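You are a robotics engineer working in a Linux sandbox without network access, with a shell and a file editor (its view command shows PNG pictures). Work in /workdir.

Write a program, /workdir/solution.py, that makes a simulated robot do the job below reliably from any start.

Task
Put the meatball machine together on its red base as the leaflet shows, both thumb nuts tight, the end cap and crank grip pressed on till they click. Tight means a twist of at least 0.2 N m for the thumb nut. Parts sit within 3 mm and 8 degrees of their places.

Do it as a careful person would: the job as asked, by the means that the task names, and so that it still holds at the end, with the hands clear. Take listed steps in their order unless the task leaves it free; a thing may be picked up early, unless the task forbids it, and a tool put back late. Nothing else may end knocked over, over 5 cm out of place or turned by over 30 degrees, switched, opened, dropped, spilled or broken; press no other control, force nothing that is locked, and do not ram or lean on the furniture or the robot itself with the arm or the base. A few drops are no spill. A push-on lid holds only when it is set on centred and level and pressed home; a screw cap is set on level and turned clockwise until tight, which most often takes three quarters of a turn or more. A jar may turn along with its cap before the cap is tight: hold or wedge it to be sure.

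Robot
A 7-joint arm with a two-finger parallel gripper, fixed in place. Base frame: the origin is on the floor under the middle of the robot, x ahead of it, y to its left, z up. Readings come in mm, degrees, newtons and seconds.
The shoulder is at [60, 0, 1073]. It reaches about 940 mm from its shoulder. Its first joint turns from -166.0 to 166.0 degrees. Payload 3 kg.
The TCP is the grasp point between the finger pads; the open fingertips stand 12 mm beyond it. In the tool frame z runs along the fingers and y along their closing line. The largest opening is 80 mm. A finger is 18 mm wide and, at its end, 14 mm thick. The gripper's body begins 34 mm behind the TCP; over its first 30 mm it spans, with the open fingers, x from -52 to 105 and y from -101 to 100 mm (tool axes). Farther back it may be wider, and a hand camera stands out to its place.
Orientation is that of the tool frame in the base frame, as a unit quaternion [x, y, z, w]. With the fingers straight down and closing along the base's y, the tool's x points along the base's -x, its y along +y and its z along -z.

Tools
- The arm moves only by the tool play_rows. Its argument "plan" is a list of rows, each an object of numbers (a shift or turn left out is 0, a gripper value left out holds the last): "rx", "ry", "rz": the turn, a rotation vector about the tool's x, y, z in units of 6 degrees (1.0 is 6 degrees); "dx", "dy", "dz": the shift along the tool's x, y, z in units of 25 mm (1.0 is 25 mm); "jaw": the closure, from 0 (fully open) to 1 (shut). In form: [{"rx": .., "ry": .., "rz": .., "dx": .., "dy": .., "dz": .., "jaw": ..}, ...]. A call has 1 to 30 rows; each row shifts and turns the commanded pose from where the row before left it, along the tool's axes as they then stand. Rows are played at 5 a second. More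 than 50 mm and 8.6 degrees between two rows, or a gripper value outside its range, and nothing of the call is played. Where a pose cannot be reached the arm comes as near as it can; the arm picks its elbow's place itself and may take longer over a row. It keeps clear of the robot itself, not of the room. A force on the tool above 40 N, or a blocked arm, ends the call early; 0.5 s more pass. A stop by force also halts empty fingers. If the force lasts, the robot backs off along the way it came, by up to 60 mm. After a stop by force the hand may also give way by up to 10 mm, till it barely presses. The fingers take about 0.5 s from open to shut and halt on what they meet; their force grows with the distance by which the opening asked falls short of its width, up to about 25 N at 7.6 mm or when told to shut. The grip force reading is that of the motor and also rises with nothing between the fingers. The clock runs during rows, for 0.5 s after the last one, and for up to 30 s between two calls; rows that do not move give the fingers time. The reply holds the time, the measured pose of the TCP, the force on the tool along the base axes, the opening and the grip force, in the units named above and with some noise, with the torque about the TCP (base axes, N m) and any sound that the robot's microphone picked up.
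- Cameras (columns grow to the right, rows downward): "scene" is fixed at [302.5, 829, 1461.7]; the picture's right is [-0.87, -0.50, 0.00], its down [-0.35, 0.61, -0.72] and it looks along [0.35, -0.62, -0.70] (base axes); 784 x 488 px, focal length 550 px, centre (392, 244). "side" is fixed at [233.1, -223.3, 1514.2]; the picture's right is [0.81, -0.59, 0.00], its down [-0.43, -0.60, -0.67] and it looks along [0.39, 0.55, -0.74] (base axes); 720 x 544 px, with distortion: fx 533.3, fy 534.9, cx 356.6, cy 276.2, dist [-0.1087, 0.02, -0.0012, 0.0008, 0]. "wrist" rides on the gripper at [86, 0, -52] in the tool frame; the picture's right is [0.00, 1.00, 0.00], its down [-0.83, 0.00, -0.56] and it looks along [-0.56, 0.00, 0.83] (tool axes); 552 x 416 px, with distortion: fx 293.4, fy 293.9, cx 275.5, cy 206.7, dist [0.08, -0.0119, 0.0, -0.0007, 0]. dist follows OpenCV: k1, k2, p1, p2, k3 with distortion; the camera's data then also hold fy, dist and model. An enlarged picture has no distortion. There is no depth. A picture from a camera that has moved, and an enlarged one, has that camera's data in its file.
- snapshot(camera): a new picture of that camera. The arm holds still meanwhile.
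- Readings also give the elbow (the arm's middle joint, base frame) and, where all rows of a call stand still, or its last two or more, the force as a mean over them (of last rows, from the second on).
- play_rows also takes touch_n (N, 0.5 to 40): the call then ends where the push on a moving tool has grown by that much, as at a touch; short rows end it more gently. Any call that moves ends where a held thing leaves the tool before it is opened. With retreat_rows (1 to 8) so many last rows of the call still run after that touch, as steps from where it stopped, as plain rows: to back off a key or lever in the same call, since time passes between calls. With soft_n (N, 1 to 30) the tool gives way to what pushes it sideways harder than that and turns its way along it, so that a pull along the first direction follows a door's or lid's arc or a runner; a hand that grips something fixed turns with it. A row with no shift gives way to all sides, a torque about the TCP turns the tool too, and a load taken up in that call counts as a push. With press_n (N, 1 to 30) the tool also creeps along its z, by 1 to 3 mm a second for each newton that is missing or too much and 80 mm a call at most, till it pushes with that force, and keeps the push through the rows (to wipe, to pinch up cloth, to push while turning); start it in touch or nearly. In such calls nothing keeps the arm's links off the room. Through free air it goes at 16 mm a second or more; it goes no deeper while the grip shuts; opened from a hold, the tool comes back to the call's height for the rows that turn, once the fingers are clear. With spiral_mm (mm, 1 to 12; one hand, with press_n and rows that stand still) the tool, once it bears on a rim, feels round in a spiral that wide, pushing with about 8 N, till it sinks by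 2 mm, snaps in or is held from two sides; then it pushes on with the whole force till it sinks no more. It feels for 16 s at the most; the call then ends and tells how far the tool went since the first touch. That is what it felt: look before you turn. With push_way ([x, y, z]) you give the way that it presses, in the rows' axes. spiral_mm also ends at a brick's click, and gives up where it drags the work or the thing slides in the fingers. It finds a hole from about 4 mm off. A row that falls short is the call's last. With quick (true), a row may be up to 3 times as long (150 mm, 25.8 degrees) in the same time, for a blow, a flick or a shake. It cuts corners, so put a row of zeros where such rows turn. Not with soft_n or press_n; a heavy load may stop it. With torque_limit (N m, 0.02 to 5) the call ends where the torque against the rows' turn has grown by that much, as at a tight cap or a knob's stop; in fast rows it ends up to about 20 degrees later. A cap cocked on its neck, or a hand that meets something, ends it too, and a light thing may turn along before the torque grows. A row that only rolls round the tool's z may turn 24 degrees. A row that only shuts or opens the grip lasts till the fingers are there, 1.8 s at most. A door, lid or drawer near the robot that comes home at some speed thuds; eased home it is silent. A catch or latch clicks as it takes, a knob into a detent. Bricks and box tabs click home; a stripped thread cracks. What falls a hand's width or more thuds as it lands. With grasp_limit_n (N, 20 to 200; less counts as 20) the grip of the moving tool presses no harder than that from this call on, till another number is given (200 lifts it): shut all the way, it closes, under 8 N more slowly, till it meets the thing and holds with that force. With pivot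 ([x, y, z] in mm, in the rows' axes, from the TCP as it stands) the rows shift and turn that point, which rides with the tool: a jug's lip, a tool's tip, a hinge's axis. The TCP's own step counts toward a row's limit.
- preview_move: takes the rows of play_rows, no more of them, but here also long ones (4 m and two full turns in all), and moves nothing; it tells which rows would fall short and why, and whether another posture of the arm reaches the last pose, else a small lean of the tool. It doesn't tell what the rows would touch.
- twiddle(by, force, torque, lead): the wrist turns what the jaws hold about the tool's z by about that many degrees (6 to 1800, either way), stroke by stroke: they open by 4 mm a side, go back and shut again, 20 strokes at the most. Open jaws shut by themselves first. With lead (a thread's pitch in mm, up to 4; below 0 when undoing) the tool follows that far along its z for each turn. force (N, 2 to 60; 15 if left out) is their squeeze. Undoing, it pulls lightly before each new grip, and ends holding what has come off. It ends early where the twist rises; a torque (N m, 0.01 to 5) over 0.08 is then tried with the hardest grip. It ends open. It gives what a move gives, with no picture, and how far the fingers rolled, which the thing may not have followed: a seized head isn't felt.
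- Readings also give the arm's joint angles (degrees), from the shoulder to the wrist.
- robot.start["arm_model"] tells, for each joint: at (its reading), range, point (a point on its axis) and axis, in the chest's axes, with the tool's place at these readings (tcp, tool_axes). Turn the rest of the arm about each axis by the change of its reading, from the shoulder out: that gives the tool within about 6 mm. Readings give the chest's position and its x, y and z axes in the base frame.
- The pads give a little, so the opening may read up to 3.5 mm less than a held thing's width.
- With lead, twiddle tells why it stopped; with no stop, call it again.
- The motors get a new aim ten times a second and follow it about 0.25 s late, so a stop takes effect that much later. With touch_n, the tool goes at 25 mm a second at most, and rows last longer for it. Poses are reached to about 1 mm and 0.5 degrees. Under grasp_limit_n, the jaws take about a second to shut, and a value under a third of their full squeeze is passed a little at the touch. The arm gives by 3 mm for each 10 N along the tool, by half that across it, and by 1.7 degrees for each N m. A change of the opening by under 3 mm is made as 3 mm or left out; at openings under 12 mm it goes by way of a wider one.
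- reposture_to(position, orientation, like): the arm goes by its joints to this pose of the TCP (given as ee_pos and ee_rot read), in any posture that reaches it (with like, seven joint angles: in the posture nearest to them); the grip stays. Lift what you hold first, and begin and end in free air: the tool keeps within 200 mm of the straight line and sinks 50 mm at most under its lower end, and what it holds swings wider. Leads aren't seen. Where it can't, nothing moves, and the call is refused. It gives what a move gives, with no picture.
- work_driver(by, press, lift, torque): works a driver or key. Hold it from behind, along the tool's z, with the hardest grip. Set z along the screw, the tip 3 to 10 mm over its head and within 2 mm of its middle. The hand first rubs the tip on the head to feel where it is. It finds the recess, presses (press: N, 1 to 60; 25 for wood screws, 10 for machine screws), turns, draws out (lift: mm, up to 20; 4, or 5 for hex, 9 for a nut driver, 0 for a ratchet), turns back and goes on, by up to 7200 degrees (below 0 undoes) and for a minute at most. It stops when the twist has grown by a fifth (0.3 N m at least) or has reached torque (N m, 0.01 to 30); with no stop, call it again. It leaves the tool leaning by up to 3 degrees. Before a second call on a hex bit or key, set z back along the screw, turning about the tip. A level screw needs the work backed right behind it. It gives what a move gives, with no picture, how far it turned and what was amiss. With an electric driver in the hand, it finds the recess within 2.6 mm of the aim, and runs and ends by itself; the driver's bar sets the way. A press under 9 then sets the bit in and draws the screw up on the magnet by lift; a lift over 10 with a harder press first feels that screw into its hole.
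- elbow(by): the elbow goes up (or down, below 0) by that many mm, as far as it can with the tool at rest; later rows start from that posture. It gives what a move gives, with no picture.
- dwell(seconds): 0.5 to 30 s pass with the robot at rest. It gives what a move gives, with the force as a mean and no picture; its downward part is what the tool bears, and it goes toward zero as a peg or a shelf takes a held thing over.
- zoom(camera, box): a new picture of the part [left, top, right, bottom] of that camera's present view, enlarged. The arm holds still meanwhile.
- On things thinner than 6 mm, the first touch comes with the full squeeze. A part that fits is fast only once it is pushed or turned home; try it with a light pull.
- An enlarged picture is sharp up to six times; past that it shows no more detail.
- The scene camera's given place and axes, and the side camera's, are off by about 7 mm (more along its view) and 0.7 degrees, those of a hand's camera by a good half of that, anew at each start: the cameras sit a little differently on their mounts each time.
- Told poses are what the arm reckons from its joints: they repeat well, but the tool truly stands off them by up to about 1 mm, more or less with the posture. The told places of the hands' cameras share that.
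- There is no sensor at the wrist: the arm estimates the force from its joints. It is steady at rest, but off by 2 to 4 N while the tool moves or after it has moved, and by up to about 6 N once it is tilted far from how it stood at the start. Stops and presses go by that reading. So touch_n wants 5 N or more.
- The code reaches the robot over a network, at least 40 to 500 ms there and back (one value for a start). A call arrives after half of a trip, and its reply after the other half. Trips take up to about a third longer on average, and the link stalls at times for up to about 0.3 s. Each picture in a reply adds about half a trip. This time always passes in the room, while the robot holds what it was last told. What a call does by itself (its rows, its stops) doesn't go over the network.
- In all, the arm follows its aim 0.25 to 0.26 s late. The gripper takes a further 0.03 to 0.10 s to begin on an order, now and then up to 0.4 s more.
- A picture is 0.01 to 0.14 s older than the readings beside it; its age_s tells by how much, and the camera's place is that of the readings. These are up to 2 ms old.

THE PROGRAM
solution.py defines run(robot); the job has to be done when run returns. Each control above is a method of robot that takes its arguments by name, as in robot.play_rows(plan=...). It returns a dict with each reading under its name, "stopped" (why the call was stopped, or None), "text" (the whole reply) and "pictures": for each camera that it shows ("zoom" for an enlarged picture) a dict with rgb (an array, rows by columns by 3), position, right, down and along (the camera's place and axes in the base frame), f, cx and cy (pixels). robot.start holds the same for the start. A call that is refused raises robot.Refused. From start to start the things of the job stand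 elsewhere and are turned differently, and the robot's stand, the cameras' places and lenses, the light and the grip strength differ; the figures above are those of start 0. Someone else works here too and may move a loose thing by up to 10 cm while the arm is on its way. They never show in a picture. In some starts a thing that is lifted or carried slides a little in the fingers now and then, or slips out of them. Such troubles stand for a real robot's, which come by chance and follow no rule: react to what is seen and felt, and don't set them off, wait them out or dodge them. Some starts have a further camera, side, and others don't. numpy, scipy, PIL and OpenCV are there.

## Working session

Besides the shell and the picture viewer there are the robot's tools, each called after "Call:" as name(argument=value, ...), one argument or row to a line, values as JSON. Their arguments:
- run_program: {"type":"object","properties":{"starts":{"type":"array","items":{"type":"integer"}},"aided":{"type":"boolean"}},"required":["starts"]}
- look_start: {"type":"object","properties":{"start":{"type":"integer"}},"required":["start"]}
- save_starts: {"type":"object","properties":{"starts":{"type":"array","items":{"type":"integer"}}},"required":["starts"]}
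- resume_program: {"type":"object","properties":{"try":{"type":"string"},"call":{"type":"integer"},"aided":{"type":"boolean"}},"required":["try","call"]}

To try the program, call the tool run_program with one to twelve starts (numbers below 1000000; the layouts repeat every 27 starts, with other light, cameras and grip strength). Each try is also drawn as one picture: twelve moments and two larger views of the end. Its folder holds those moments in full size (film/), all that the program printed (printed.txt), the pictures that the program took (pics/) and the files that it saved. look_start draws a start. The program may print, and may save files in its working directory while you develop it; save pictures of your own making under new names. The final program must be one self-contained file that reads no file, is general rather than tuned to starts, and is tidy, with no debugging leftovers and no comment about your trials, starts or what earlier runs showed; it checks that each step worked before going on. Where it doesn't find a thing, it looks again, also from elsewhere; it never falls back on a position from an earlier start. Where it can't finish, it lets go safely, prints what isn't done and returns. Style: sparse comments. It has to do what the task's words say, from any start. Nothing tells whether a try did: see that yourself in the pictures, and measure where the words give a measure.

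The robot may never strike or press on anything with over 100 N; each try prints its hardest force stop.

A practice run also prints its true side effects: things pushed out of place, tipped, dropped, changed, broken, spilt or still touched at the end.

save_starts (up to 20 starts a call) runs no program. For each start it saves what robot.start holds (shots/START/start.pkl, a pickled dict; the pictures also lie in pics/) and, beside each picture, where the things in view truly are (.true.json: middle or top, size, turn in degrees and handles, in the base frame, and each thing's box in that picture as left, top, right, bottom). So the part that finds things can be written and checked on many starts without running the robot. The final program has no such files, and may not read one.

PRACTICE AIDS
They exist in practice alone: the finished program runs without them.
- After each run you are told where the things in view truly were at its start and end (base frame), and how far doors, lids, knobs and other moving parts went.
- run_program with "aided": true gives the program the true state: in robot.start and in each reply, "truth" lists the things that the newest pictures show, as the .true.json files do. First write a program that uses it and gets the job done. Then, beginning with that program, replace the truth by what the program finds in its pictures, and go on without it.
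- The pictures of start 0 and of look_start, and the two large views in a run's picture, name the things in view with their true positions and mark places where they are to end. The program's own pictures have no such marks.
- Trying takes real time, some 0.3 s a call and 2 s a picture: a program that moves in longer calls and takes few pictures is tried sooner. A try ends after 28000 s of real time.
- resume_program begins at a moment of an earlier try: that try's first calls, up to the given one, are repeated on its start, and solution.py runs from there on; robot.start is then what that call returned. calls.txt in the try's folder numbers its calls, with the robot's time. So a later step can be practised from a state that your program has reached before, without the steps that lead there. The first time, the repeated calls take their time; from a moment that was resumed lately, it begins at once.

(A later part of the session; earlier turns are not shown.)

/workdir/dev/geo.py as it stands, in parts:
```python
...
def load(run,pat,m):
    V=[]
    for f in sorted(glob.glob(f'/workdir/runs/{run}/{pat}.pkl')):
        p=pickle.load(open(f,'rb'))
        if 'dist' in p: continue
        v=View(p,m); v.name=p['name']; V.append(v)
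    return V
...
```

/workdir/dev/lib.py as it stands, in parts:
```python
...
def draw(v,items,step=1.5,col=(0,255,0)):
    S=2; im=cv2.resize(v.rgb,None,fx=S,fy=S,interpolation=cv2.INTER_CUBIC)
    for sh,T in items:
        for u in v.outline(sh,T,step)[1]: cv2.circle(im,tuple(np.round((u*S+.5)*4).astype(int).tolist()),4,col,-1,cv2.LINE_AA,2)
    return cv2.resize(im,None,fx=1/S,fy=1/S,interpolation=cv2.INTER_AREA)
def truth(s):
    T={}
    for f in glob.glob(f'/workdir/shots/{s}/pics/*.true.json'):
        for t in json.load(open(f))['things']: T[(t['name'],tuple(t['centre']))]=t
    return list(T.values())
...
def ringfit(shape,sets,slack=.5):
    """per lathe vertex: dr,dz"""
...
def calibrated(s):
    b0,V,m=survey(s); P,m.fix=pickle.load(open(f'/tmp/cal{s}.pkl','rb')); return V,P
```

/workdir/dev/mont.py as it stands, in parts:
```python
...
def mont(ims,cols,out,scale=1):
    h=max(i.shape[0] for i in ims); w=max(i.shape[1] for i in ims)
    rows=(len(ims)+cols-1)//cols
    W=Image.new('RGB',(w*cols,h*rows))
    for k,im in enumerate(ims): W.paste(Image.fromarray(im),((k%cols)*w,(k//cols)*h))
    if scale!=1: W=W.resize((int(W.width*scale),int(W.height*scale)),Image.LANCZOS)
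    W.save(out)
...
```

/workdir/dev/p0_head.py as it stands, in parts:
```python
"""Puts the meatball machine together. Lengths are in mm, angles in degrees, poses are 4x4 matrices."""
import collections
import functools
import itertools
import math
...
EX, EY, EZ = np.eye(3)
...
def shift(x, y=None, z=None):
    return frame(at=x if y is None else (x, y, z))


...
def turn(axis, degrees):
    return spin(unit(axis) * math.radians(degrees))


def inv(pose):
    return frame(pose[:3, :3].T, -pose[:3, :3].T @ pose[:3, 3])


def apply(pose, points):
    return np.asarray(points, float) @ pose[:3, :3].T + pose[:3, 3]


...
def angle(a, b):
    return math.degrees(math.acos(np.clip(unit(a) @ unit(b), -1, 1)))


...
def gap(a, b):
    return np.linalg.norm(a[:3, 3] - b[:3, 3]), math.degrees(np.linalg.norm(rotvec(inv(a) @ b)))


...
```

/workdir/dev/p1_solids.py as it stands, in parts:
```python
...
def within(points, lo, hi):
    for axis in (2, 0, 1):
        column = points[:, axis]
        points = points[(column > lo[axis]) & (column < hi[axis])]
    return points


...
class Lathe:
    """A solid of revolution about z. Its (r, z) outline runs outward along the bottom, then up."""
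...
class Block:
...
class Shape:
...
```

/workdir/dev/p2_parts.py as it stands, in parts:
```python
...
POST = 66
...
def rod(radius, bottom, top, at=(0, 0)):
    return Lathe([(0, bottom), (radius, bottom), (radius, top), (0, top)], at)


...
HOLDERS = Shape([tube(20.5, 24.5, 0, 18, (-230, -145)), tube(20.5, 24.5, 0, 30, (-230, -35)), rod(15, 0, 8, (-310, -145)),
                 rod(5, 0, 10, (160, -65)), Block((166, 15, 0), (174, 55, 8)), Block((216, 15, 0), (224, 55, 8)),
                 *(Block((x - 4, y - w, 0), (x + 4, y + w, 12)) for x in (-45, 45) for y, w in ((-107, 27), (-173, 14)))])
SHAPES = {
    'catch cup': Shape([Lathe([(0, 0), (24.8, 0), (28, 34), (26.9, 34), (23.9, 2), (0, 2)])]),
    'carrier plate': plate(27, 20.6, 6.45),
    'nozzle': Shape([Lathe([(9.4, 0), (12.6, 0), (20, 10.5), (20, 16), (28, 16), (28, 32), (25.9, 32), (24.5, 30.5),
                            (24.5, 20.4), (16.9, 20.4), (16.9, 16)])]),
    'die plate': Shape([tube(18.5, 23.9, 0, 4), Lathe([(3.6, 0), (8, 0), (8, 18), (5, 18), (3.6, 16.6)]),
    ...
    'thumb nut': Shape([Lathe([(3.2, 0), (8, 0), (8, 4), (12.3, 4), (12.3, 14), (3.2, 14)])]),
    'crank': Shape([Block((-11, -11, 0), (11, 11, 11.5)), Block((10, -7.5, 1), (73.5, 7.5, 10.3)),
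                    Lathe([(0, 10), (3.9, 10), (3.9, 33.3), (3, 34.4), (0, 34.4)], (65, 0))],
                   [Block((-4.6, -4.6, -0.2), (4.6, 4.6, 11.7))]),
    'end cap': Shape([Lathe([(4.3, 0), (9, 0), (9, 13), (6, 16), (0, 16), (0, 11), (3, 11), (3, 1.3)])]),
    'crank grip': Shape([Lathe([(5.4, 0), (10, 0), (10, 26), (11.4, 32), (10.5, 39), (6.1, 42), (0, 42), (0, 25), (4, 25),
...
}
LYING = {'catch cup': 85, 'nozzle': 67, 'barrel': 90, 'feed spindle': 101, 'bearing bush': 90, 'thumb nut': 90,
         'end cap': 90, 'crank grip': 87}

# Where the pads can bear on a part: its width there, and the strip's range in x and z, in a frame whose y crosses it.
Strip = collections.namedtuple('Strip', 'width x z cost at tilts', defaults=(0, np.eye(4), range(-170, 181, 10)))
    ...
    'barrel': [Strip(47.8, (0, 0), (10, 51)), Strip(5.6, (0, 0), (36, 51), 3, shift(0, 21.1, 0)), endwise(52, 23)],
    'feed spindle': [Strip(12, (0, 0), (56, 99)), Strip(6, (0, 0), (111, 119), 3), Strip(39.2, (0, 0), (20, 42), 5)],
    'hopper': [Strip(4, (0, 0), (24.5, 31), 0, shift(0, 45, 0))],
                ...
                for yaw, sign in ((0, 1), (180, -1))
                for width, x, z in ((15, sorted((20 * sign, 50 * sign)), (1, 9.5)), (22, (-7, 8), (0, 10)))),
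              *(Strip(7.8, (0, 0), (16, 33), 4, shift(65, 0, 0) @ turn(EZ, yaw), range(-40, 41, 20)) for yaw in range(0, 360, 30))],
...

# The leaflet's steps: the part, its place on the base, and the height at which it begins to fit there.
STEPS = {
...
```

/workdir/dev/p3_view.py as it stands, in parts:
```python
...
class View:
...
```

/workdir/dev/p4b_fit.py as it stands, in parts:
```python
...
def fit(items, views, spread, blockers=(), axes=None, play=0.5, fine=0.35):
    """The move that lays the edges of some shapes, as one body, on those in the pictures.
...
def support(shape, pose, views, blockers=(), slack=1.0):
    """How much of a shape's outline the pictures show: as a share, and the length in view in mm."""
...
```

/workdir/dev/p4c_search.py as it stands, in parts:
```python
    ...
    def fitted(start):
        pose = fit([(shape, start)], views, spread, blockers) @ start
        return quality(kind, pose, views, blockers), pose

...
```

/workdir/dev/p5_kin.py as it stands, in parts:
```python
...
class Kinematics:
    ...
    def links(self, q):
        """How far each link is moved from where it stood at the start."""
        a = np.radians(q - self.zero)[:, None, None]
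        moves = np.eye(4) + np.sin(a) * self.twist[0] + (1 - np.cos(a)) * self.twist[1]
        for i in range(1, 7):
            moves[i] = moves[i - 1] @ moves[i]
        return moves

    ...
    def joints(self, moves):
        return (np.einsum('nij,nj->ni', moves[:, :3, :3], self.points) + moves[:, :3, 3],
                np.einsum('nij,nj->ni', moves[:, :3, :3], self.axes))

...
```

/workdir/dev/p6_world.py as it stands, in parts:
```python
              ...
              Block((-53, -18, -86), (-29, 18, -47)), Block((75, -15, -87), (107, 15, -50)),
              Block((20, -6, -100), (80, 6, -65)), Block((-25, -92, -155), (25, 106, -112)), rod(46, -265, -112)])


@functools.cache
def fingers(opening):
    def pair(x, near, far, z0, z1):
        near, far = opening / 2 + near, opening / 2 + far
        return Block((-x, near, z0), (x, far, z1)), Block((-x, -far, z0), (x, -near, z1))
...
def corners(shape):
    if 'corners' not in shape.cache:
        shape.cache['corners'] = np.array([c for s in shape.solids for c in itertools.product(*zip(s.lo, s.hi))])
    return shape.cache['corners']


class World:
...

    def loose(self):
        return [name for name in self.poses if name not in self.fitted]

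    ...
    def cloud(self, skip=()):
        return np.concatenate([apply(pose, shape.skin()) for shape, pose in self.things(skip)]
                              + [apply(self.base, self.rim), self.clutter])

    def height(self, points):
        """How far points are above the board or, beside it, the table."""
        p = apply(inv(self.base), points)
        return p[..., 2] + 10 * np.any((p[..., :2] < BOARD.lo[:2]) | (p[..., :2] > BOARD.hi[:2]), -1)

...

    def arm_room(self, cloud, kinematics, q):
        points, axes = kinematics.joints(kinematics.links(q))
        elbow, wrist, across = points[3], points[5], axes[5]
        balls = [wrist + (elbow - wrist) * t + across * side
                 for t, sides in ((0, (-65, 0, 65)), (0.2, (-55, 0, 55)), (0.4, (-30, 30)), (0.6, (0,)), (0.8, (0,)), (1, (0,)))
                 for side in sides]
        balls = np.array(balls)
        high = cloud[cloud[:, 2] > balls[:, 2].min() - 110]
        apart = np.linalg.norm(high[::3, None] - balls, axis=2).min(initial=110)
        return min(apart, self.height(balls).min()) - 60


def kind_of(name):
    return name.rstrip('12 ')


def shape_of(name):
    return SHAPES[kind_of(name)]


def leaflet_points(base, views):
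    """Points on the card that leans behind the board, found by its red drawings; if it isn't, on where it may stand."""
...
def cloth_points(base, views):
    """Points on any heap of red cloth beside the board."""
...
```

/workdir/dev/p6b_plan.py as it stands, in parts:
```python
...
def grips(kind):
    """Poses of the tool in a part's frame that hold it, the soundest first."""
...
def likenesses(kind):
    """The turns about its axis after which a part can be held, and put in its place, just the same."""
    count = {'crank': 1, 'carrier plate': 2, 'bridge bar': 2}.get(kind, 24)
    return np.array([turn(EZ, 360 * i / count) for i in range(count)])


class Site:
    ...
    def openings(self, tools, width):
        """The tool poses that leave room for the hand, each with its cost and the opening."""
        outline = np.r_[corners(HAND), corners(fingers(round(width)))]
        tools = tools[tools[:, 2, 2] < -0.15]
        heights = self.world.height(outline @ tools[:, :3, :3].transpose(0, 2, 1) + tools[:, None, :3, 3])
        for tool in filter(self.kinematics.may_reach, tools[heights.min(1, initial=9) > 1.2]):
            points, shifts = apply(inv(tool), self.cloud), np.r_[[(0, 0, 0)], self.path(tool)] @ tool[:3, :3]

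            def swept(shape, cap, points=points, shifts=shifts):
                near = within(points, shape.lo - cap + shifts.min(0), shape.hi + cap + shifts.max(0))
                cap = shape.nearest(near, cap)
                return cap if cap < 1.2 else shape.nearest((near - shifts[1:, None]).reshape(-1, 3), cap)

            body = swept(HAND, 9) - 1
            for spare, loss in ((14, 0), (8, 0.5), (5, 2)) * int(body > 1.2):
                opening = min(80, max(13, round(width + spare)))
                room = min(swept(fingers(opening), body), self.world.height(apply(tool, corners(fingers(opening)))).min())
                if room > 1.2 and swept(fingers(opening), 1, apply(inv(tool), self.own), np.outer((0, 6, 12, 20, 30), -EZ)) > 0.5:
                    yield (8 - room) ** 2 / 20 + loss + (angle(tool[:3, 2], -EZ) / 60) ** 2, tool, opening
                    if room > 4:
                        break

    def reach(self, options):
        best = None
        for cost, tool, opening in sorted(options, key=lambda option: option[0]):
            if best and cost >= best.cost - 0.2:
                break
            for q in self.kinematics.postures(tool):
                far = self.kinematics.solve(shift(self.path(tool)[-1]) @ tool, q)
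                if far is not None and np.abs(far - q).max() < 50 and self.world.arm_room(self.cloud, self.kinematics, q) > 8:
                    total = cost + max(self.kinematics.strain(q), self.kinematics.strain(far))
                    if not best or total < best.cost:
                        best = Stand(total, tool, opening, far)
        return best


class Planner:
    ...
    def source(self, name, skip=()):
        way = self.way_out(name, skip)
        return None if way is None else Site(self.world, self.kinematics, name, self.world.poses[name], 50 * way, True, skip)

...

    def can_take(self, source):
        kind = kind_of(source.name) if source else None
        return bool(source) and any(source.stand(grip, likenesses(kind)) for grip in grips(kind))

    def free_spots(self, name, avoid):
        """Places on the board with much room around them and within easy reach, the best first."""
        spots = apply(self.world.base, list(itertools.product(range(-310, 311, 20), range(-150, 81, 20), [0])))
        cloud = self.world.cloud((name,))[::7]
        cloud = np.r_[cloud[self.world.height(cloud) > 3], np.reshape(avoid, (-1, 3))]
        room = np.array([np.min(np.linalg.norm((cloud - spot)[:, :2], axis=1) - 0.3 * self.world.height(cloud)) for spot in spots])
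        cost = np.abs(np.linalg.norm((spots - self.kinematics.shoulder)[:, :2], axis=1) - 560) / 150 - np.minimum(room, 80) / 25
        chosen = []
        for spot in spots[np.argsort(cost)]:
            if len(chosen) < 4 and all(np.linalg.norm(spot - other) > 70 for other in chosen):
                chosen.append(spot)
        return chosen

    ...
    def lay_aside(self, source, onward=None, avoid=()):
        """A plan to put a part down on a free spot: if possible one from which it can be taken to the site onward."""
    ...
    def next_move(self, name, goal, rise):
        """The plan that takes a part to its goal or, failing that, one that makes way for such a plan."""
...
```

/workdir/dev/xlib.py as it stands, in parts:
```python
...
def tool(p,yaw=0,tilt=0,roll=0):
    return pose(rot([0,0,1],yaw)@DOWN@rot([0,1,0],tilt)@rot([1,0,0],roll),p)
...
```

View /tmp/a.png

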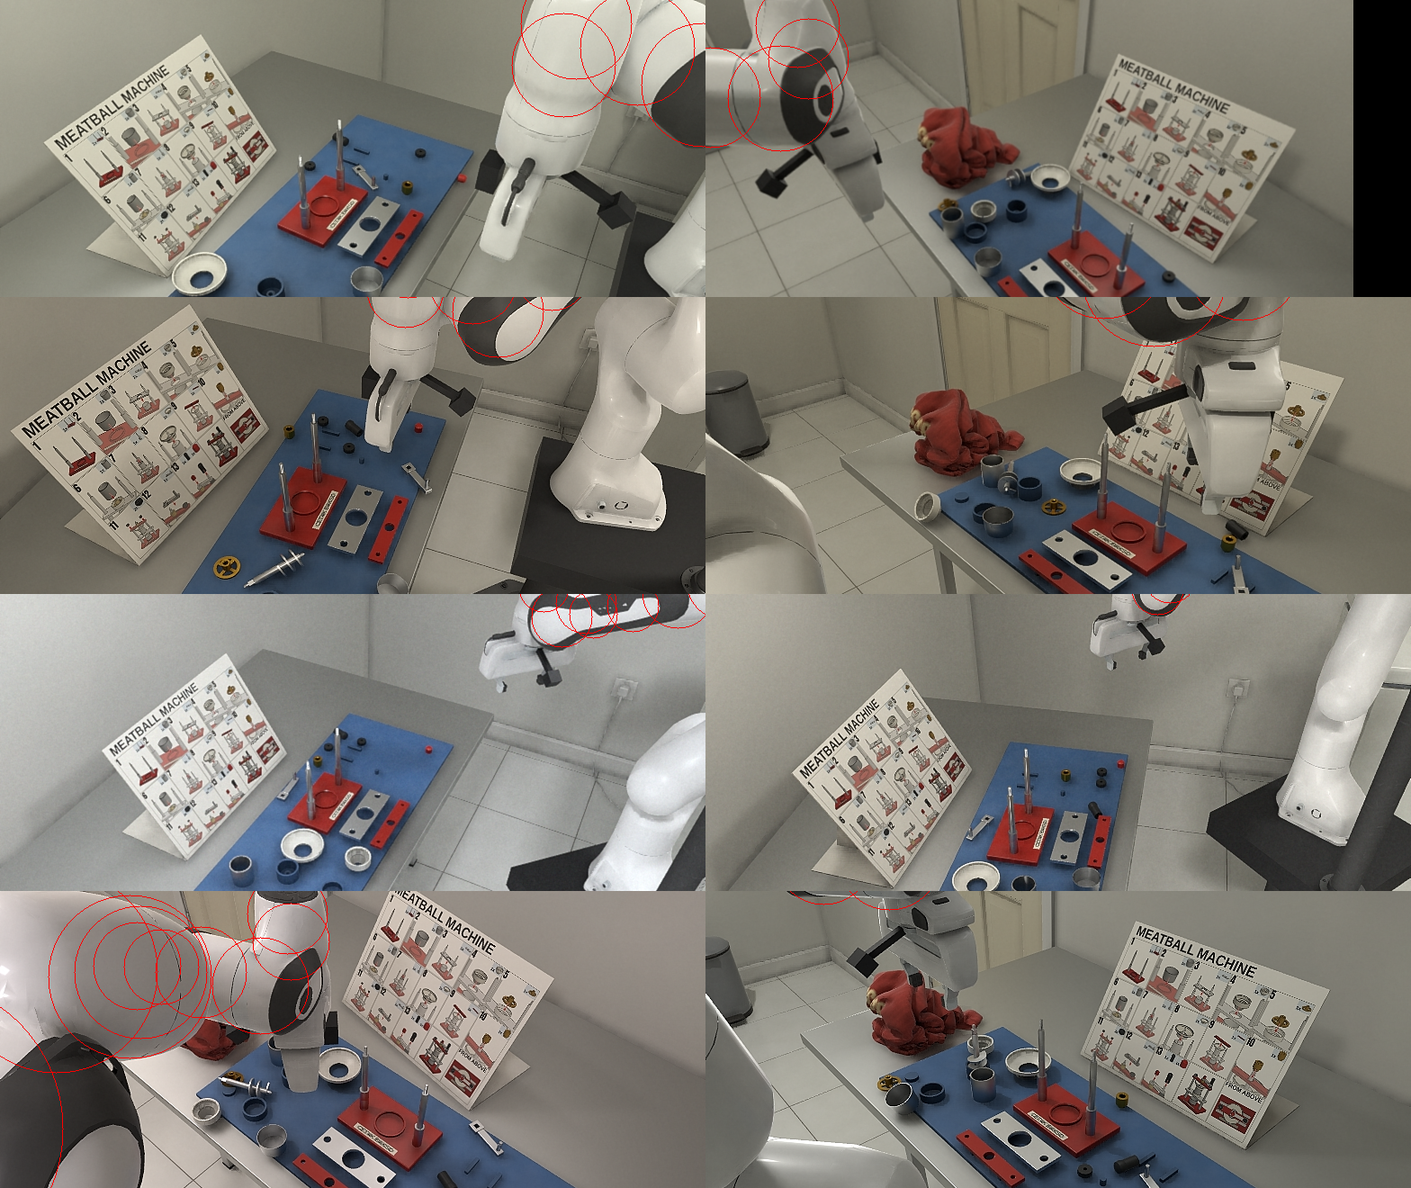

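```bash
cd /workdir/dev; python3 - <<'E'
s=open('p6_world.py').read()
a=s.index("    def arm_room("); b=s.index("def kind_of(")
s=s[:a]+'''    def arm_room(self, cloud, kinematics, q):
        points, axes = kinematics.joints(kinematics.links(q))
        back = axes[4] * np.sign(axes[4] @ (points[3] - points[5]))
        balls, radii = points[5] + FOREARM[:, :2] @ (back, axes[5]), FOREARM[:, 2]
        near = within(cloud, balls.min(0) - 110, balls.max(0) + 110)
        apart = np.linalg.norm(near[:, None] - balls, axis=2).min(0, initial=110)
        return np.min(np.minimum(apart, self.height(balls)) - radii)


'''+s[b:]
s=s.replace('''

@functools.cache
def fingers(''','''
# Balls that cover the forearm: how far back from the wrist, how far aside, and the radius.
FOREARM = np.array([(0, -10, 58), (0, 35, 58), (0, 78, 56), (60, 82, 46), (120, 72, 44), (175, 30, 58), (230, 0, 62),
                    (300, 0, 65), (390, 0, 80)])


@functools.cache
def fingers(''').replace("rod(46, -265, -112)])\n\n# Balls","rod(46, -265, -112)])\n# Balls")
s=s.replace('''    def loose(self):''','''    def seat(self, name):
        return self.base @ shift(STEPS[name].seat)

    def before(self, name):
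        """The world as it will be when this part's turn comes."""
        future = copy.copy(self)
        future.fitted = list(STEPS)[:list(STEPS).index(name)]
        future.poses = {**self.poses, **{other: self.seat(other) for other in future.fitted if other not in self.fitted}}
        return future

    def loose(self):''')
open('p6_world.py','w').write(s)

s=open('p0_head.py').read()
s=s.replace("import collections\n","import collections\nimport copy\n")
open('p0_head.py','w').write(s)

s=open('p2_parts.py').read()
s=s.replace('''    'feed spindle': [Strip(12, (0, 0), (56, 99)), Strip(6, (0, 0), (111, 119), 3), Strip(39.2, (0, 0), (20, 42), 5)],''',
'''    'feed spindle': [Strip(12, (0, 0), (56, 99)), Strip(6, (0, 0), (111, 119), 3), Strip(39.2, (0, 0), (20, 42), 5),
                     *(Strip(width, (0, 0), (-3, 3), 7, shift(0, 0, 32) @ turn(EX, skew))
                       for width, skew in ((47, 22), (47, -22), (51, 45), (51, -45)))],''')
a=s.index("# The leaflet's steps")
s=s[:a]+'''# The leaflet's steps: each part's seat on the base, and the heights at which it begins to fit onto other parts.
Step = collections.namedtuple('Step', 'seat gates')
STEPS = {
    'catch cup': Step((0, 0, 13.5), {'base': 16.5}),
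    'carrier plate': Step((0, 0, 71.6), {'base': 189}),
    'nozzle': Step((0, 0, 63.6), {'carrier plate': 79.6}),
    'die plate': Step((0, 0, 84), {'nozzle': 95.6}),
    'barrel': Step((0, 0, 88), {'nozzle': 95.6}),
    'feed spindle': Step((0, 0, 92), {'barrel': 135}),
    'hopper': Step((0, 0, 131.5), {'barrel': 140}),
    'bridge bar': Step((0, 0, 168), {'feed spindle': 205, 'base': 189}),
    'bearing bush': Step((0, 0, 169), {'feed spindle': 212, 'bridge bar': 176}),
    'thumb nut 1': Step((POST, 0, 176), {'base': 189}),
    'thumb nut 2': Step((-POST, 0, 176), {'base': 189}),
    'crank': Step((0, 0, 193), {'feed spindle': 212}),
    'end cap': Step((0, 0, 203), {'feed spindle': 212}),
    'crank grip': Step((65, 0, 203), {'crank': 227}),
}


'''
open('p2_parts.py','w').write(s)

s=open('p6b_plan.py').read()
s=s.replace("self.world.height(apply(tool, corners(fingers(opening)))).min())","2 * self.world.height(apply(tool, corners(fingers(opening)))).min() - 1)")
s=s.replace("(angle(tool[:3, 2], -EZ) / 60) ** 2","(angle(tool[:3, 2], -EZ) / 55) ** 3")
s=s.replace("self.world.arm_room(self.cloud, self.kinematics, q) > 8","self.world.arm_room(self.cloud, self.kinematics, q) > 5")
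a=s.index("    def can_take("); b=s.index("    def free_spots(")
s=s[:a]+'''    def hardship(self, source):
        """The cost of the easiest way to take a part up at all."""
        least = math.inf
        for grip in grips(kind_of(source.name)) if source else ():
            if grip.cost > 0.6 * least:
                break
            stand = source.stand(grip, likenesses(kind_of(source.name)))
            least = min(least, grip.cost + stand.cost) if stand else least
        return least

    def can_take(self, source):
        return self.hardship(source) < math.inf

    def shut_in(self):
        """The loose parts that will be hard to get at when their turn comes, and how hard."""
        near = [name for name in self.world.loose() if gap(self.world.poses[name], self.world.base)[0] < 260]
        planners = {name: Planner(self.world.before(name), self.kinematics) for name in near}
        costs = {name: planner.hardship(planner.source(name)) for name, planner in planners.items()}
        return {name: cost for name, cost in costs.items() if cost > 6}

'''+s[b:]
open('p6b_plan.py','w').write(s)
E
cat > t_plan.py <<'E'
from lib import *
for s in map(int,sys.argv[1:]):
    V,P=calibrated(s); b=P[0]; w=World(b); w.poses=pickle.load(open(f'/tmp/found{s}.pkl','rb')); w.clutter=np.r_[cloth_points(b,V[:6]),leaflet_points(b,V[:6])]
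    if 'feed spindle' not in w.poses: w.poses['feed spindle']=b@shift(-230,-35,0)
    K=Kinematics(pickle.load(open(f'/workdir/shots/{s}/start.pkl','rb'))); pl=Planner(w,K); o=f'{s}:'
    def show(p):
        g=p.grip.pose
        w.poses[p.name]=p.place[1].tool@inv(p.pick[1].tool)@w.poses[p.name]
        return f' {"" if p.final else "ASIDE-"}{p.name.split()[-1][:4]} {p.cost:.1f}/t{angle(g[:3,2],-EZ):.0f}'+('*' if p.pick[0].lift[-1,2]<49.9 else '')+(f'w{p.grip.width}' if p.grip.cost>4 else '')
    t0=time.time(); shut=pl.shut_in(); o+=str({k:round(float(v),1) for k,v in shut.items()})+'(%.0fs)'%(time.time()-t0)
    for n,(at,entry) in STEPS.items():
        t0=time.time(); goal=b@shift(at); top=max(apply(inv(b),w.cloud(w.loose())[:-len(w.clutter)])[:,2].max(),0)+12
        for m in list(shut):
            src=pl.source(m)
            if m==n: del shut[m]
            elif pl.hardship(src)<shut[m]-2 and (p:=pl.lay_aside(src)): o+=' EARLY'+show(p); del shut[m]
        for k in range(4):
            p=pl.next_move(n,goal,top-at[2])
            if not p: o+=f' [{n} NONE]'; w.poses[n]=goal; break
            o+=show(p)
            if p.final: break
        if time.time()-t0>16: o+='(%.0fs)'%(time.time()-t0)
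        w.fitted.append(n)
    print(o,flush=True)
E
export OMP_NUM_THREADS=1 OPENBLAS_NUM_THREADS=1; (timeout 570 python3 t_plan.py 4 8 0 2 12 6 10 > /tmp/o1 2>&1 & timeout 570 python3 t_plan.py 1 3 7 11 5 9 13 > /tmp/o2 2>&1; wait); cat /tmp/o1 /tmp/o2
```

```text
4:{'catch cup': inf}(9s) [catch cup NONE] plat 2.2/t0 nozz 1.6/t0 plat 4.1/t0* barr 0.6/t0 spin 5.9/t50 hopp 4.4/t40 bar 2.1/t10 bush 1.0/t0 1 1.4/t0 2 1.2/t0 cran 3.4/t10 cap 1.4/t0 grip 4.7/t40
8:{'crank grip': 6.5}(2s) cup 0.7/t0 plat 2.4/t0 nozz 2.8/t10 plat 4.1/t0 barr 0.8/t0 spin 6.3/t70 hopp 4.4/t40 bar 2.2/t10 bush 1.4/t10 1 1.3/t0 2 1.2/t0 cran 2.3/t0 cap 1.6/t0 ASIDE-grip 5.3/t90w42 grip 4.2/t60
0:{}(1s) cup 0.7/t0 plat 2.2/t0 nozz 1.6/t0 plat 10.4/t50 barr 0.5/t0 ASIDE-spin 11.6/t140w39.2 spin 5.5/t50 hopp 4.5/t40 bar 2.1/t10 bush 1.0/t0 1 2.1/t10 2 1.2/t0 cran 4.4/t30 cap 7.4/t70 grip 3.8/t50
2:{'crank': 8.2}(1s) cup 0.7/t0 plat 2.5/t0 nozz 1.6/t0 ASIDE-spin 3.4/t110 plat 4.1/t0 barr 0.5/t0 spin 7.5/t80 hopp 4.4/t40 bar 2.2/t10 bush 1.0/t0 1 1.2/t0 2 1.2/t0 cran 5.6/t20w7.8 cap 1.7/t0 grip 4.0/t40
12:{'feed spindle': 11.5}(2s) cup 0.7/t0 plat 2.2/t0 nozz 1.6/t0 plat 3.9/t10 barr 0.5/t0 ASIDE-spin 10.7/t120w39.2 spin 7.9/t80 hopp 4.4/t40 bar 2.2/t10 bush 1.4/t10 1 1.2/t0 2 1.2/t0 cran 5.9/t20w7.8 cap 1.4/t0 grip 5.3/t60
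6:{}(1s) cup 0.7/t0 plat 2.4/t0 nozz 1.6/t0 plat 4.3/t0 barr 0.5/t0 ASIDE-spin 4.7/t110 spin 7.5/t80 hopp 4.4/t40 bar 2.1/t10 bush 1.4/t10 1 1.3/t0 2 1.2/t0 cran 5.6/t20w7.8 cap 1.6/t0 grip 4.1/t60
10:{}(1s) cup 0.7/t0 plat 2.2/t0 nozz 1.6/t0 plat 4.0/t0 barr 1.7/t10 ASIDE-spin 3.2/t110 spin 7.3/t80 hopp 4.5/t40 bar 2.2/t10 bush 1.0/t0 1 1.3/t0 2 1.8/t10 cran 3.5/t0 cap 1.4/t0 grip 3.9/t40
1:{'feed spindle': inf}(8s) cup 0.8/t0 plat 2.2/t0 nozz 3.0/t10 plat 4.2/t0 barr 0.5/t0 [feed spindle NONE] hopp 4.4/t40 bar 2.1/t10 bush 1.0/t0 1 1.2/t0 2 1.2/t0 cran 3.0/t0 cap 1.4/t0 grip 4.9/t40
3:{'crank': inf}(3s) cup 0.7/t0 plat 2.2/t0 nozz 2.0/t0 plat 3.2/t0 barr 0.6/t0 ASIDE-spin 6.3/t120 spin 7.4/t80 hopp 4.4/t40 bar 2.1/t10 bush 1.4/t10 1 1.2/t0 2 1.2/t0 [crank NONE] cap 1.4/t0 grip 4.5/t50
Traceback (most recent call last):
  File "/workdir/dev/t_plan.py", line 16, in <module>
    elif pl.hardship(src)<shut[m]-2 and (p:=pl.lay_aside(src)): o+=' EARLY'+show(p); del shut[m]
                                            ~~~~~~~~~~~~^^^^^
  File "/workdir/dev/p6b_plan.py", line 189, in lay_aside
    for pose in itertools.islice(self.resting_poses(name, avoid), 14):
                ~~~~~~~~~~~~~~~~^^^^^^^^^^^^^^^^^^^^^^^^^^^^^^^^^^^^^
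  File "/workdir/dev/p6b_plan.py", line 174, in resting_poses
    tilts = [0] * (kind != 'feed spindle') + [LYING[kind]] * (kind in LYING)
                                              ~~~~~^^^^^^
KeyError: 'crank'
```

```bash
cd /workdir/dev; python3 - <<'E'
s=open('p6b_plan.py').read()
s=s.replace("tilts = [0] * (kind != 'feed spindle') + [LYING[kind]] * (kind in LYING)","tilts = list(STANCES.get(kind, (0,)))")
open('p6b_plan.py','w').write(s)
s=open('p2_parts.py').read()
a=s.index("LYING = {"); b=s.index("# Where the pads can bear")
s=s[:a]+'''# Tilts in which a part can be laid aside, where there is another than upright.
STANCES = {'catch cup': (0, 85), 'nozzle': (0, 67), 'barrel': (0, 90), 'feed spindle': (101,), 'bearing bush': (0, 90),
           'thumb nut': (0, 90), 'end cap': (0, 90), 'crank grip': (0, 87)}

'''+s[b:]
open('p2_parts.py','w').write(s)
E
cat > t.py <<'E'
from lib import *
for s in (0,9,13):
  for t in truth(s):
    if t['name'] in ('crank','machine base','carrier plate','bridge bar','feed spindle','blue work board') or s==9: print(s,{k:v for k,v in t.items() if k!='box'})
E
python3 t.py | cut -c1-250; ls ../runs/004_start9 ../runs/004_start0 ../runs/005_start0
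```

```text
0 {'name': 'carrier plate', 'centre': [618.0, 210.0, 766.0], 'size': [160.0, 54.0, 8.0], 'yaw': -90.0, 'tilt': 0, 'foot_top_z': [762.0, 770.0]}
0 {'name': 'feed spindle', 'centre': [782.0, 532.0, 765.0], 'size': [39.0, 39.0, 120.0], 'yaw': -119.0, 'tilt': 102, 'foot_top_z': [728.0, 803.0]}
0 {'name': 'bridge bar', 'centre': [552.0, 210.0, 766.0], 'size': [160.0, 28.0, 8.0], 'yaw': -90.0, 'tilt': 0, 'foot_top_z': [762.0, 770.0]}
0 {'name': 'crank', 'centre': [701.0, 76.0, 767.0], 'size': [85.0, 22.0, 34.0], 'yaw': 149.0, 'tilt': 0, 'foot_top_z': [749.0, 784.0]}
9 {'name': 'catch cup', 'centre': [372.0, 449.0, 765.0], 'size': [56.0, 56.0, 34.0], 'yaw': 2.0, 'tilt': 23, 'foot_top_z': [738.0, 792.0]}
9 {'name': 'carrier plate', 'centre': [468.0, 210.0, 766.0], 'size': [160.0, 54.0, 8.0], 'yaw': -90.0, 'tilt': 0, 'foot_top_z': [762.0, 770.0]}
9 {'name': 'nozzle', 'centre': [591.0, 502.0, 766.0], 'size': [56.0, 56.0, 32.0], 'yaw': -85.0, 'tilt': 0, 'foot_top_z': [750.0, 782.0]}
9 {'name': 'die plate', 'centre': [385.0, 532.0, 759.0], 'size': [48.0, 48.0, 18.0], 'yaw': 169.0, 'tilt': 0, 'foot_top_z': [750.0, 768.0]}
9 {'name': 'barrel', 'centre': [508.0, 375.0, 776.0], 'size': [48.0, 48.0, 52.0], 'yaw': -124.0, 'tilt': 0, 'foot_top_z': [750.0, 802.0]}
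9 {'name': 'feed spindle', 'centre': [540.0, 440.0, 810.0], 'size': [39.0, 39.0, 120.0], 'yaw': -90.0, 'tilt': 0, 'foot_top_z': [750.0, 870.0]}
9 {'name': 'hopper', 'centre': [625.0, 380.0, 765.0], 'size': [94.0, 94.0, 31.0], 'yaw': -90.0, 'tilt': 0, 'foot_top_z': [750.0, 781.0]}
9 {'name': 'bridge bar', 'centre': [402.0, 210.0, 766.0], 'size': [160.0, 28.0, 8.0], 'yaw': -90.0, 'tilt': 0, 'foot_top_z': [762.0, 770.0]}
9 {'name': 'bearing bush', 'centre': [690.0, 175.0, 762.0], 'size': [24.0, 24.0, 24.0], 'yaw': -89.0, 'tilt': 0, 'foot_top_z': [750.0, 774.0]}
9 {'name': 'crank', 'centre': [565.0, -21.0, 767.0], 'size': [85.0, 22.0, 34.0], 'yaw': 72.0, 'tilt': 0, 'foot_top_z': [749.0, 784.0]}
9 {'name': 'thumb nut', 'centre': [507.0, 85.0, 757.0], 'size': [26.0, 26.0, 14.0], 'yaw': 52.0, 'tilt': 0, 'foot_top_z': [750.0, 764.0]}
9 {'name': 'thumb nut', 'centre': [484.0, -13.0, 757.0], 'size': [26.0, 26.0, 14.0], 'yaw': 135.0, 'tilt': 0, 'foot_top_z': [750.0, 764.0]}
9 {'name': 'end cap', 'centre': [415.0, -86.0, 758.0], 'size': [18.0, 18.0, 16.0], 'yaw': 24.0, 'tilt': 0, 'foot_top_z': [750.0, 766.0]}
9 {'name': 'crank grip', 'centre': [568.0, 50.0, 761.0], 'size': [23.0, 23.0, 42.0], 'yaw': -10.0, 'tilt': 87, 'foot_top_z': [748.0, 773.0]}
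9 {'name': 'machine base', 'centre': [575.0, 210.0, 844.0], 'size': [180.0, 110.0, 189.0], 'yaw': -90.0, 'tilt': 0, 'foot_top_z': [750.0, 939.0]}
9 {'name': 'blue work board', 'centre': [540.0, 210.0, 760.0], 'size': [720.0, 320.0, 40.0], 'yaw': -90.0, 'tilt': 0, 'foot_top_z': [740.0, 780.0]}
13 {'name': 'carrier plate', 'centre': [288.0, 444.0, 766.0], 'size': [160.0, 54.0, 8.0], 'yaw': -45.0, 'tilt': 0, 'foot_top_z': [762.0, 770.0]}
13 {'name': 'feed spindle', 'centre': [185.0, 467.0, 772.0], 'size': [39.0, 39.0, 120.0], 'yaw': -73.0, 'tilt': 84, 'foot_top_z': [739.0, 805.0]}
13 {'name': 'bridge bar', 'centre': [242.0, 397.0, 766.0], 'size': [160.0, 28.0, 8.0], 'yaw': -45.0, 'tilt': 0, 'foot_top_z': [762.0, 770.0]}
13 {'name': 'crank', 'centre': [536.0, 331.0, 767.0], 'size': [85.0, 22.0, 34.0], 'yaw': -107.0, 'tilt': 0, 'foot_top_z': [749.0, 784.0]}
../runs/004_start0:
L0.pkl
L0_barrel.pkl
L0_catch_cup.pkl
L0_die_plate.pkl
L0_feed_spindle.pkl
L0_hopper.pkl
L0_nozzle.pkl
L1.pkl
L1_barrel.pkl
L1_catch_cup.pkl
L1_die_plate.pkl
L1_feed_spindle.pkl
L1_hopper.pkl
L1_nozzle.pkl
L2.pkl
L2_barrel.pkl
L2_catch_cup.pkl
L2_die_plate.pkl
L2_feed_spindle.pkl
L2_hopper.pkl
L2_nozzle.pkl
L3.pkl
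L3_barrel.pkl
L3_catch_cup.pkl
L3_die_plate.pkl
L3_feed_spindle.pkl
L3_hopper.pkl
L3_nozzle.pkl
R0.pkl
R0_bearing_bush.pkl
R0_crank.pkl
R0_crank_grip.pkl
R0_end_cap.pkl
R0_thumb_nut.pkl
R1.pkl
R1_bearing_bush.pkl
R1_crank.pkl
R1_crank_grip.pkl
R1_end_cap.pkl
R1_thumb_nut.pkl
R2.pkl
R2_bearing_bush.pkl
R2_crank.pkl
R2_crank_grip.pkl
R2_end_cap.pkl
R2_thumb_nut.pkl
R3.pkl
R3_bearing_bush.pkl
R3_crank.pkl
R3_crank_grip.pkl
R3_end_cap.pkl
R3_thumb_nut.pkl
R4.pkl
R4_bearing_bush.pkl
R4_crank.pkl
R4_crank_grip.pkl
R4_end_cap.pkl
calls.txt
film
film.png
pics
printed.txt
solution.py

../runs/004_start9:
B0.pkl
B0_base.pkl
B0_bridge.pkl
B0_carrier.pkl
B0_p1.pkl
B0_p2.pkl
B0_ring.pkl
B0_s1.pkl
B0_s2.pkl
B1.pkl
B1_base.pkl
B1_bridge.pkl
B1_carrier.pkl
B1_p1.pkl
B1_p2.pkl
B1_ring.pkl
B1_s1.pkl
B1_s2.pkl
B2.pkl
B2_base.pkl
B2_bridge.pkl
B2_carrier.pkl
B2_p1.pkl
B2_p2.pkl
B2_ring.pkl
B2_s1.pkl
B2_s2.pkl
F.pkl
F00.pkl
F01.pkl
F02.pkl
F10.pkl
F11.pkl
F12.pkl
F20.pkl
F21.pkl
F22.pkl
L0.pkl
L0_barrel.pkl
L0_catch_cup.pkl
L0_die_plate.pkl
L0_feed_spindle.pkl
L0_hopper.pkl
L0_nozzle.pkl
L1.pkl
L1_barrel.pkl
L1_catch_cup.pkl
L1_die_plate.pkl
L1_feed_spindle.pkl
L1_hopper.pkl
L1_nozzle.pkl
L2.pkl
L2_barrel.pkl
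L2_catch_cup.pkl
L2_die_plate.pkl
L2_feed_spindle.pkl
L2_hopper.pkl
L2_nozzle.pkl
L3.pkl
L3_barrel.pkl
L3_catch_cup.pkl
L3_die_plate.pkl
L3_feed_spindle.pkl
L3_hopper.pkl
L3_nozzle.pkl
R0.pkl
R0_bearing_bush.pkl
R0_crank.pkl
R0_crank_grip.pkl
R0_end_cap.pkl
R0_thumb_nut.pkl
R1.pkl
R1_bearing_bush.pkl
R1_crank.pkl
R1_crank_grip.pkl
R1_end_cap.pkl
R1_thumb_nut.pkl
R2.pkl
R2_bearing_bush.pkl
R2_crank.pkl
R2_crank_grip.pkl
R2_end_cap.pkl
R2_thumb_nut.pkl
R3.pkl
R3_bearing_bush.pkl
R3_crank.pkl
R3_crank_grip.pkl
R3_end_cap.pkl
R3_thumb_nut.pkl
R4.pkl
R4_crank.pkl
R4_crank_grip.pkl
R4_end_cap.pkl
R4_thumb_nut.pkl
calls.txt
film
film.png
pics
printed.txt
solution.py

../runs/005_start0:
calls.txt
f0.pkl
f1.pkl
f2.pkl
f3.pkl
film
film.png
h0.pkl
h1.pkl
h2.pkl
h3.pkl
hh0.pkl
hh1.pkl
hh2.pkl
hh3.pkl
pics
printed.txt
solution.py
```

```bash
cd /workdir/dev; cat > t.py <<'E'
from lib import *
V,P=calibrated(0); b=P[0]; F=pickle.load(open('/tmp/found0.pkl','rb'))
def lv(f,m):
    d=pickle.load(open(f,'rb')); return View(d,m)
W=[lv(f,V[0].mount) for f in sorted(glob.glob('/workdir/runs/004_start0/R?_crank.pkl'))]
sh=SHAPES['crank']; T=F['crank']; T=fit([(sh,T)],W,(3,3,3,2,2,2))@T
print((inv(b)@T)[:3],T[:3,3])
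mont([draw(v,[(sh,T)]) for v in W[:4]]+[v.rgb for v in W[:2]],2,'/tmp/a.png',1.2)
ringfit(sh,[(W,T)])
E
python3 t.py
```

```text
[[ -0.51   0.86   0.01 150.23]
 [ -0.86  -0.51  -0.01   3.1 ]
 [ -0.    -0.01   1.    -2.33]] [728.76  61.5  747.97]
  block [-11. -11.   0.] [11.  11.  11.5] z 0.0 -> [-10.2   10.71 -10.25  10.76   0.41] 47 0.40
  block [-11. -11.   0.] [11.  11.  11.5] z 11.5 -> [-10.7   10.97 -10.85  10.68  11.82] 140 0.72
  block [10.  -7.5  1. ] [73.5  7.5 10.3] z 1.0 -> [10.   73.69 -7.44  7.46  1.74] 119 0.52
  block [10.  -7.5  1. ] [73.5  7.5 10.3] z 10.3 -> [10.   73.5  -7.54  7.64 10.19] 223 0.64
  at 65 r 3.9 z 33.3 -> 3.68 33.49 n 39 agree 0.21
  at 65 r 3.0 z 34.4 -> 3.04 34.36 n 40 agree 0.31
  block [-4.6 -4.6 -0.2] [ 4.6  4.6 11.7] z 11.7 -> [-4.54  4.85 -4.84  4.61 11.78] 60 0.77
```

View /tmp/a.png

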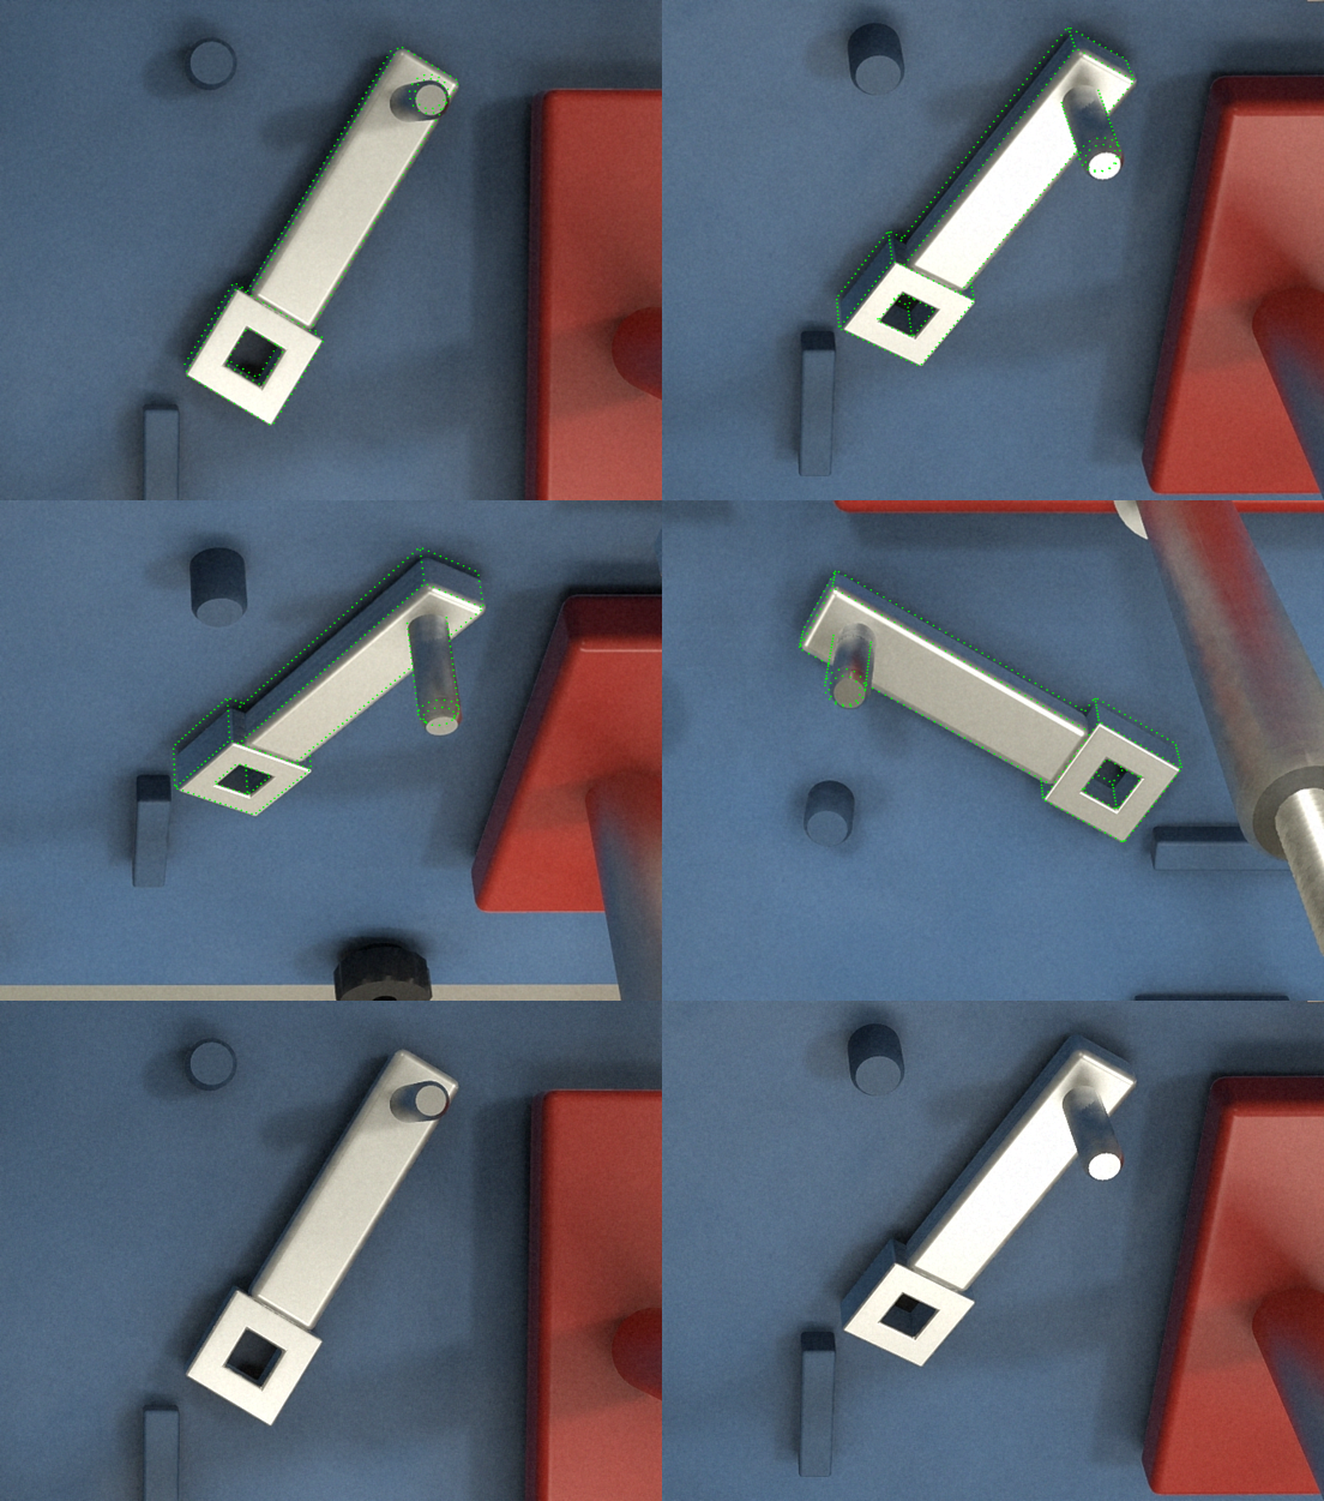

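```bash
cd /workdir/dev; python3 - <<'E'
s=open('p2_parts.py').read()
a=s.index("    'crank': Shape("); b=s.index("    'end cap': Shape(")
s=s[:a]+'''    'crank': Shape([Block((-10.8, -10.8, 0), (10.8, 10.8, 10)), Block((10, -7.6, 0.1), (73.6, 7.6, 8.3)),
                    Lathe([(0, 8), (3.9, 8), (3.9, 33), (3, 34.2), (0, 34.2)], (65, 0))],
                   [Block((-4.7, -4.7, -0.2), (4.7, 4.7, 10.2))]),
'''+s[b:]
s=s.replace("(1, 9.5)), (22, (-7, 8), (0, 10))","(0, 8)), (21.6, (-7, 8), (0, 10))")
open('p2_parts.py','w').write(s)
E
cat > t.py <<'E'
from lib import *
V,P=calibrated(0); b=P[0]; F=pickle.load(open('/tmp/found0.pkl','rb'))
def lv(f,m):
    d=pickle.load(open(f,'rb')); return View(d,m)
W=[lv(f,V[0].mount) for f in sorted(glob.glob('/workdir/runs/004_start0/R?_crank.pkl'))]
sh=SHAPES['crank']; T=shift(0,0,2)@F['crank']; T=fit([(sh,T)],W,(3,3,3,2,2,2))@T
print((inv(b)@T)[:3],T[:3,3])
ringfit(sh,[(W,T)])
for so in HOLDERS.solids:
    R=[]
    for s in range(0,14,2):
        V,P=calibrated(s); F=pickle.load(open(f'/tmp/found{s}.pkl','rb')); S=Shape([so]); bl=[(shape_of(n),T) for n,T in F.items()]
        mv=fit([(S,P[0])],V,(.1,.1,.1,4,4,1),bl); R.append(np.r_[(inv(P[0])@mv@P[0]@shift(S.middle))[:3,3]-S.middle,support(S,mv@P[0],V,bl)[0]])
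    print(so.lo,so.hi,np.median(R,0),np.std(R,0))
V,P=calibrated(5); 
mont([draw(v,[(HOLDERS,P[0])]) for v in (V[0],V[4])],1,'/tmp/a.png',1.2)
E
python3 t.py
```

```text
[[ -0.5    0.86   0.   150.27]
 [ -0.86  -0.5   -0.     3.01]
 [ -0.    -0.     1.    -0.41]] [728.67  61.47 749.89]
  block [-10.8 -10.8   0. ] [10.8 10.8 10. ] z 0.0 -> [-10.55  10.42 -10.54   9.91  -0.45] 47 0.51
  block [-10.8 -10.8   0. ] [10.8 10.8 10. ] z 10.0 -> [-10.72  10.9  -10.82  10.75  10.06] 140 0.77
  block [10.  -7.6  0.1] [73.6  7.6  8.3] z 0.1 -> [10.   73.6  -7.52  7.45 -0.15] 119 0.53
  block [10.  -7.6  0.1] [73.6  7.6  8.3] z 8.3 -> [10.   73.48 -7.48  7.64  8.31] 223 0.62
  at 65 r 3.9 z 33.0 -> 3.48 33.48 n 39 agree 0.29
  at 65 r 3.0 z 34.2 -> 3.06 34.44 n 40 agree 0.41
  block [-4.7 -4.7 -0.2] [ 4.7  4.7 10.2] z 10.2 -> [-4.63  4.82 -4.79  4.7  10.02] 60 0.82
[-254.5 -169.5    0. ] [-205.5 -120.5   18. ] [ 0.1   0.1  -0.42  0.6 ] [0.09 0.16 0.24 0.07]
[-254.5  -59.5    0. ] [-205.5  -10.5   30. ] [-0.41  0.14 -0.86  0.63] [0.2  0.14 0.13 0.04]
[-325. -160.    0.] [-295. -130.    8.] [-0.98 -0.27 -0.36  0.41] [0.27 0.74 0.3  0.06]
[155. -70.   0.] [165. -60.  10.] [0.04 5.16 0.44 0.4 ] [0.47 0.54 0.53 0.03]
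[166.  15.   0.] [174.  55.   8.] [ 0.24  0.17 -0.72  0.5 ] [0.19 0.3  0.16 0.04]
[216.  15.   0.] [224.  55.   8.] [-0.14 -0.07 -0.4   0.47] [0.21 0.36 0.22 0.06]
[ -49. -134.    0.] [-41. -80.  12.] [-2.67  0.15 -0.1   0.22] [2.39 1.3  0.57 0.04]
[ -49. -187.    0.] [ -41. -159.   12.] [-1.42 -0.08 -0.14  0.24] [3.09 1.48 0.43 0.04]
[  41. -134.    0.] [ 49. -80.  12.] [1.16 0.2  0.05 0.22] [3.58 1.68 0.35 0.04]
[  41. -187.    0.] [  49. -159.   12.] [ 0.92 -2.82 -0.19  0.21] [3.02 1.73 0.29 0.06]
```

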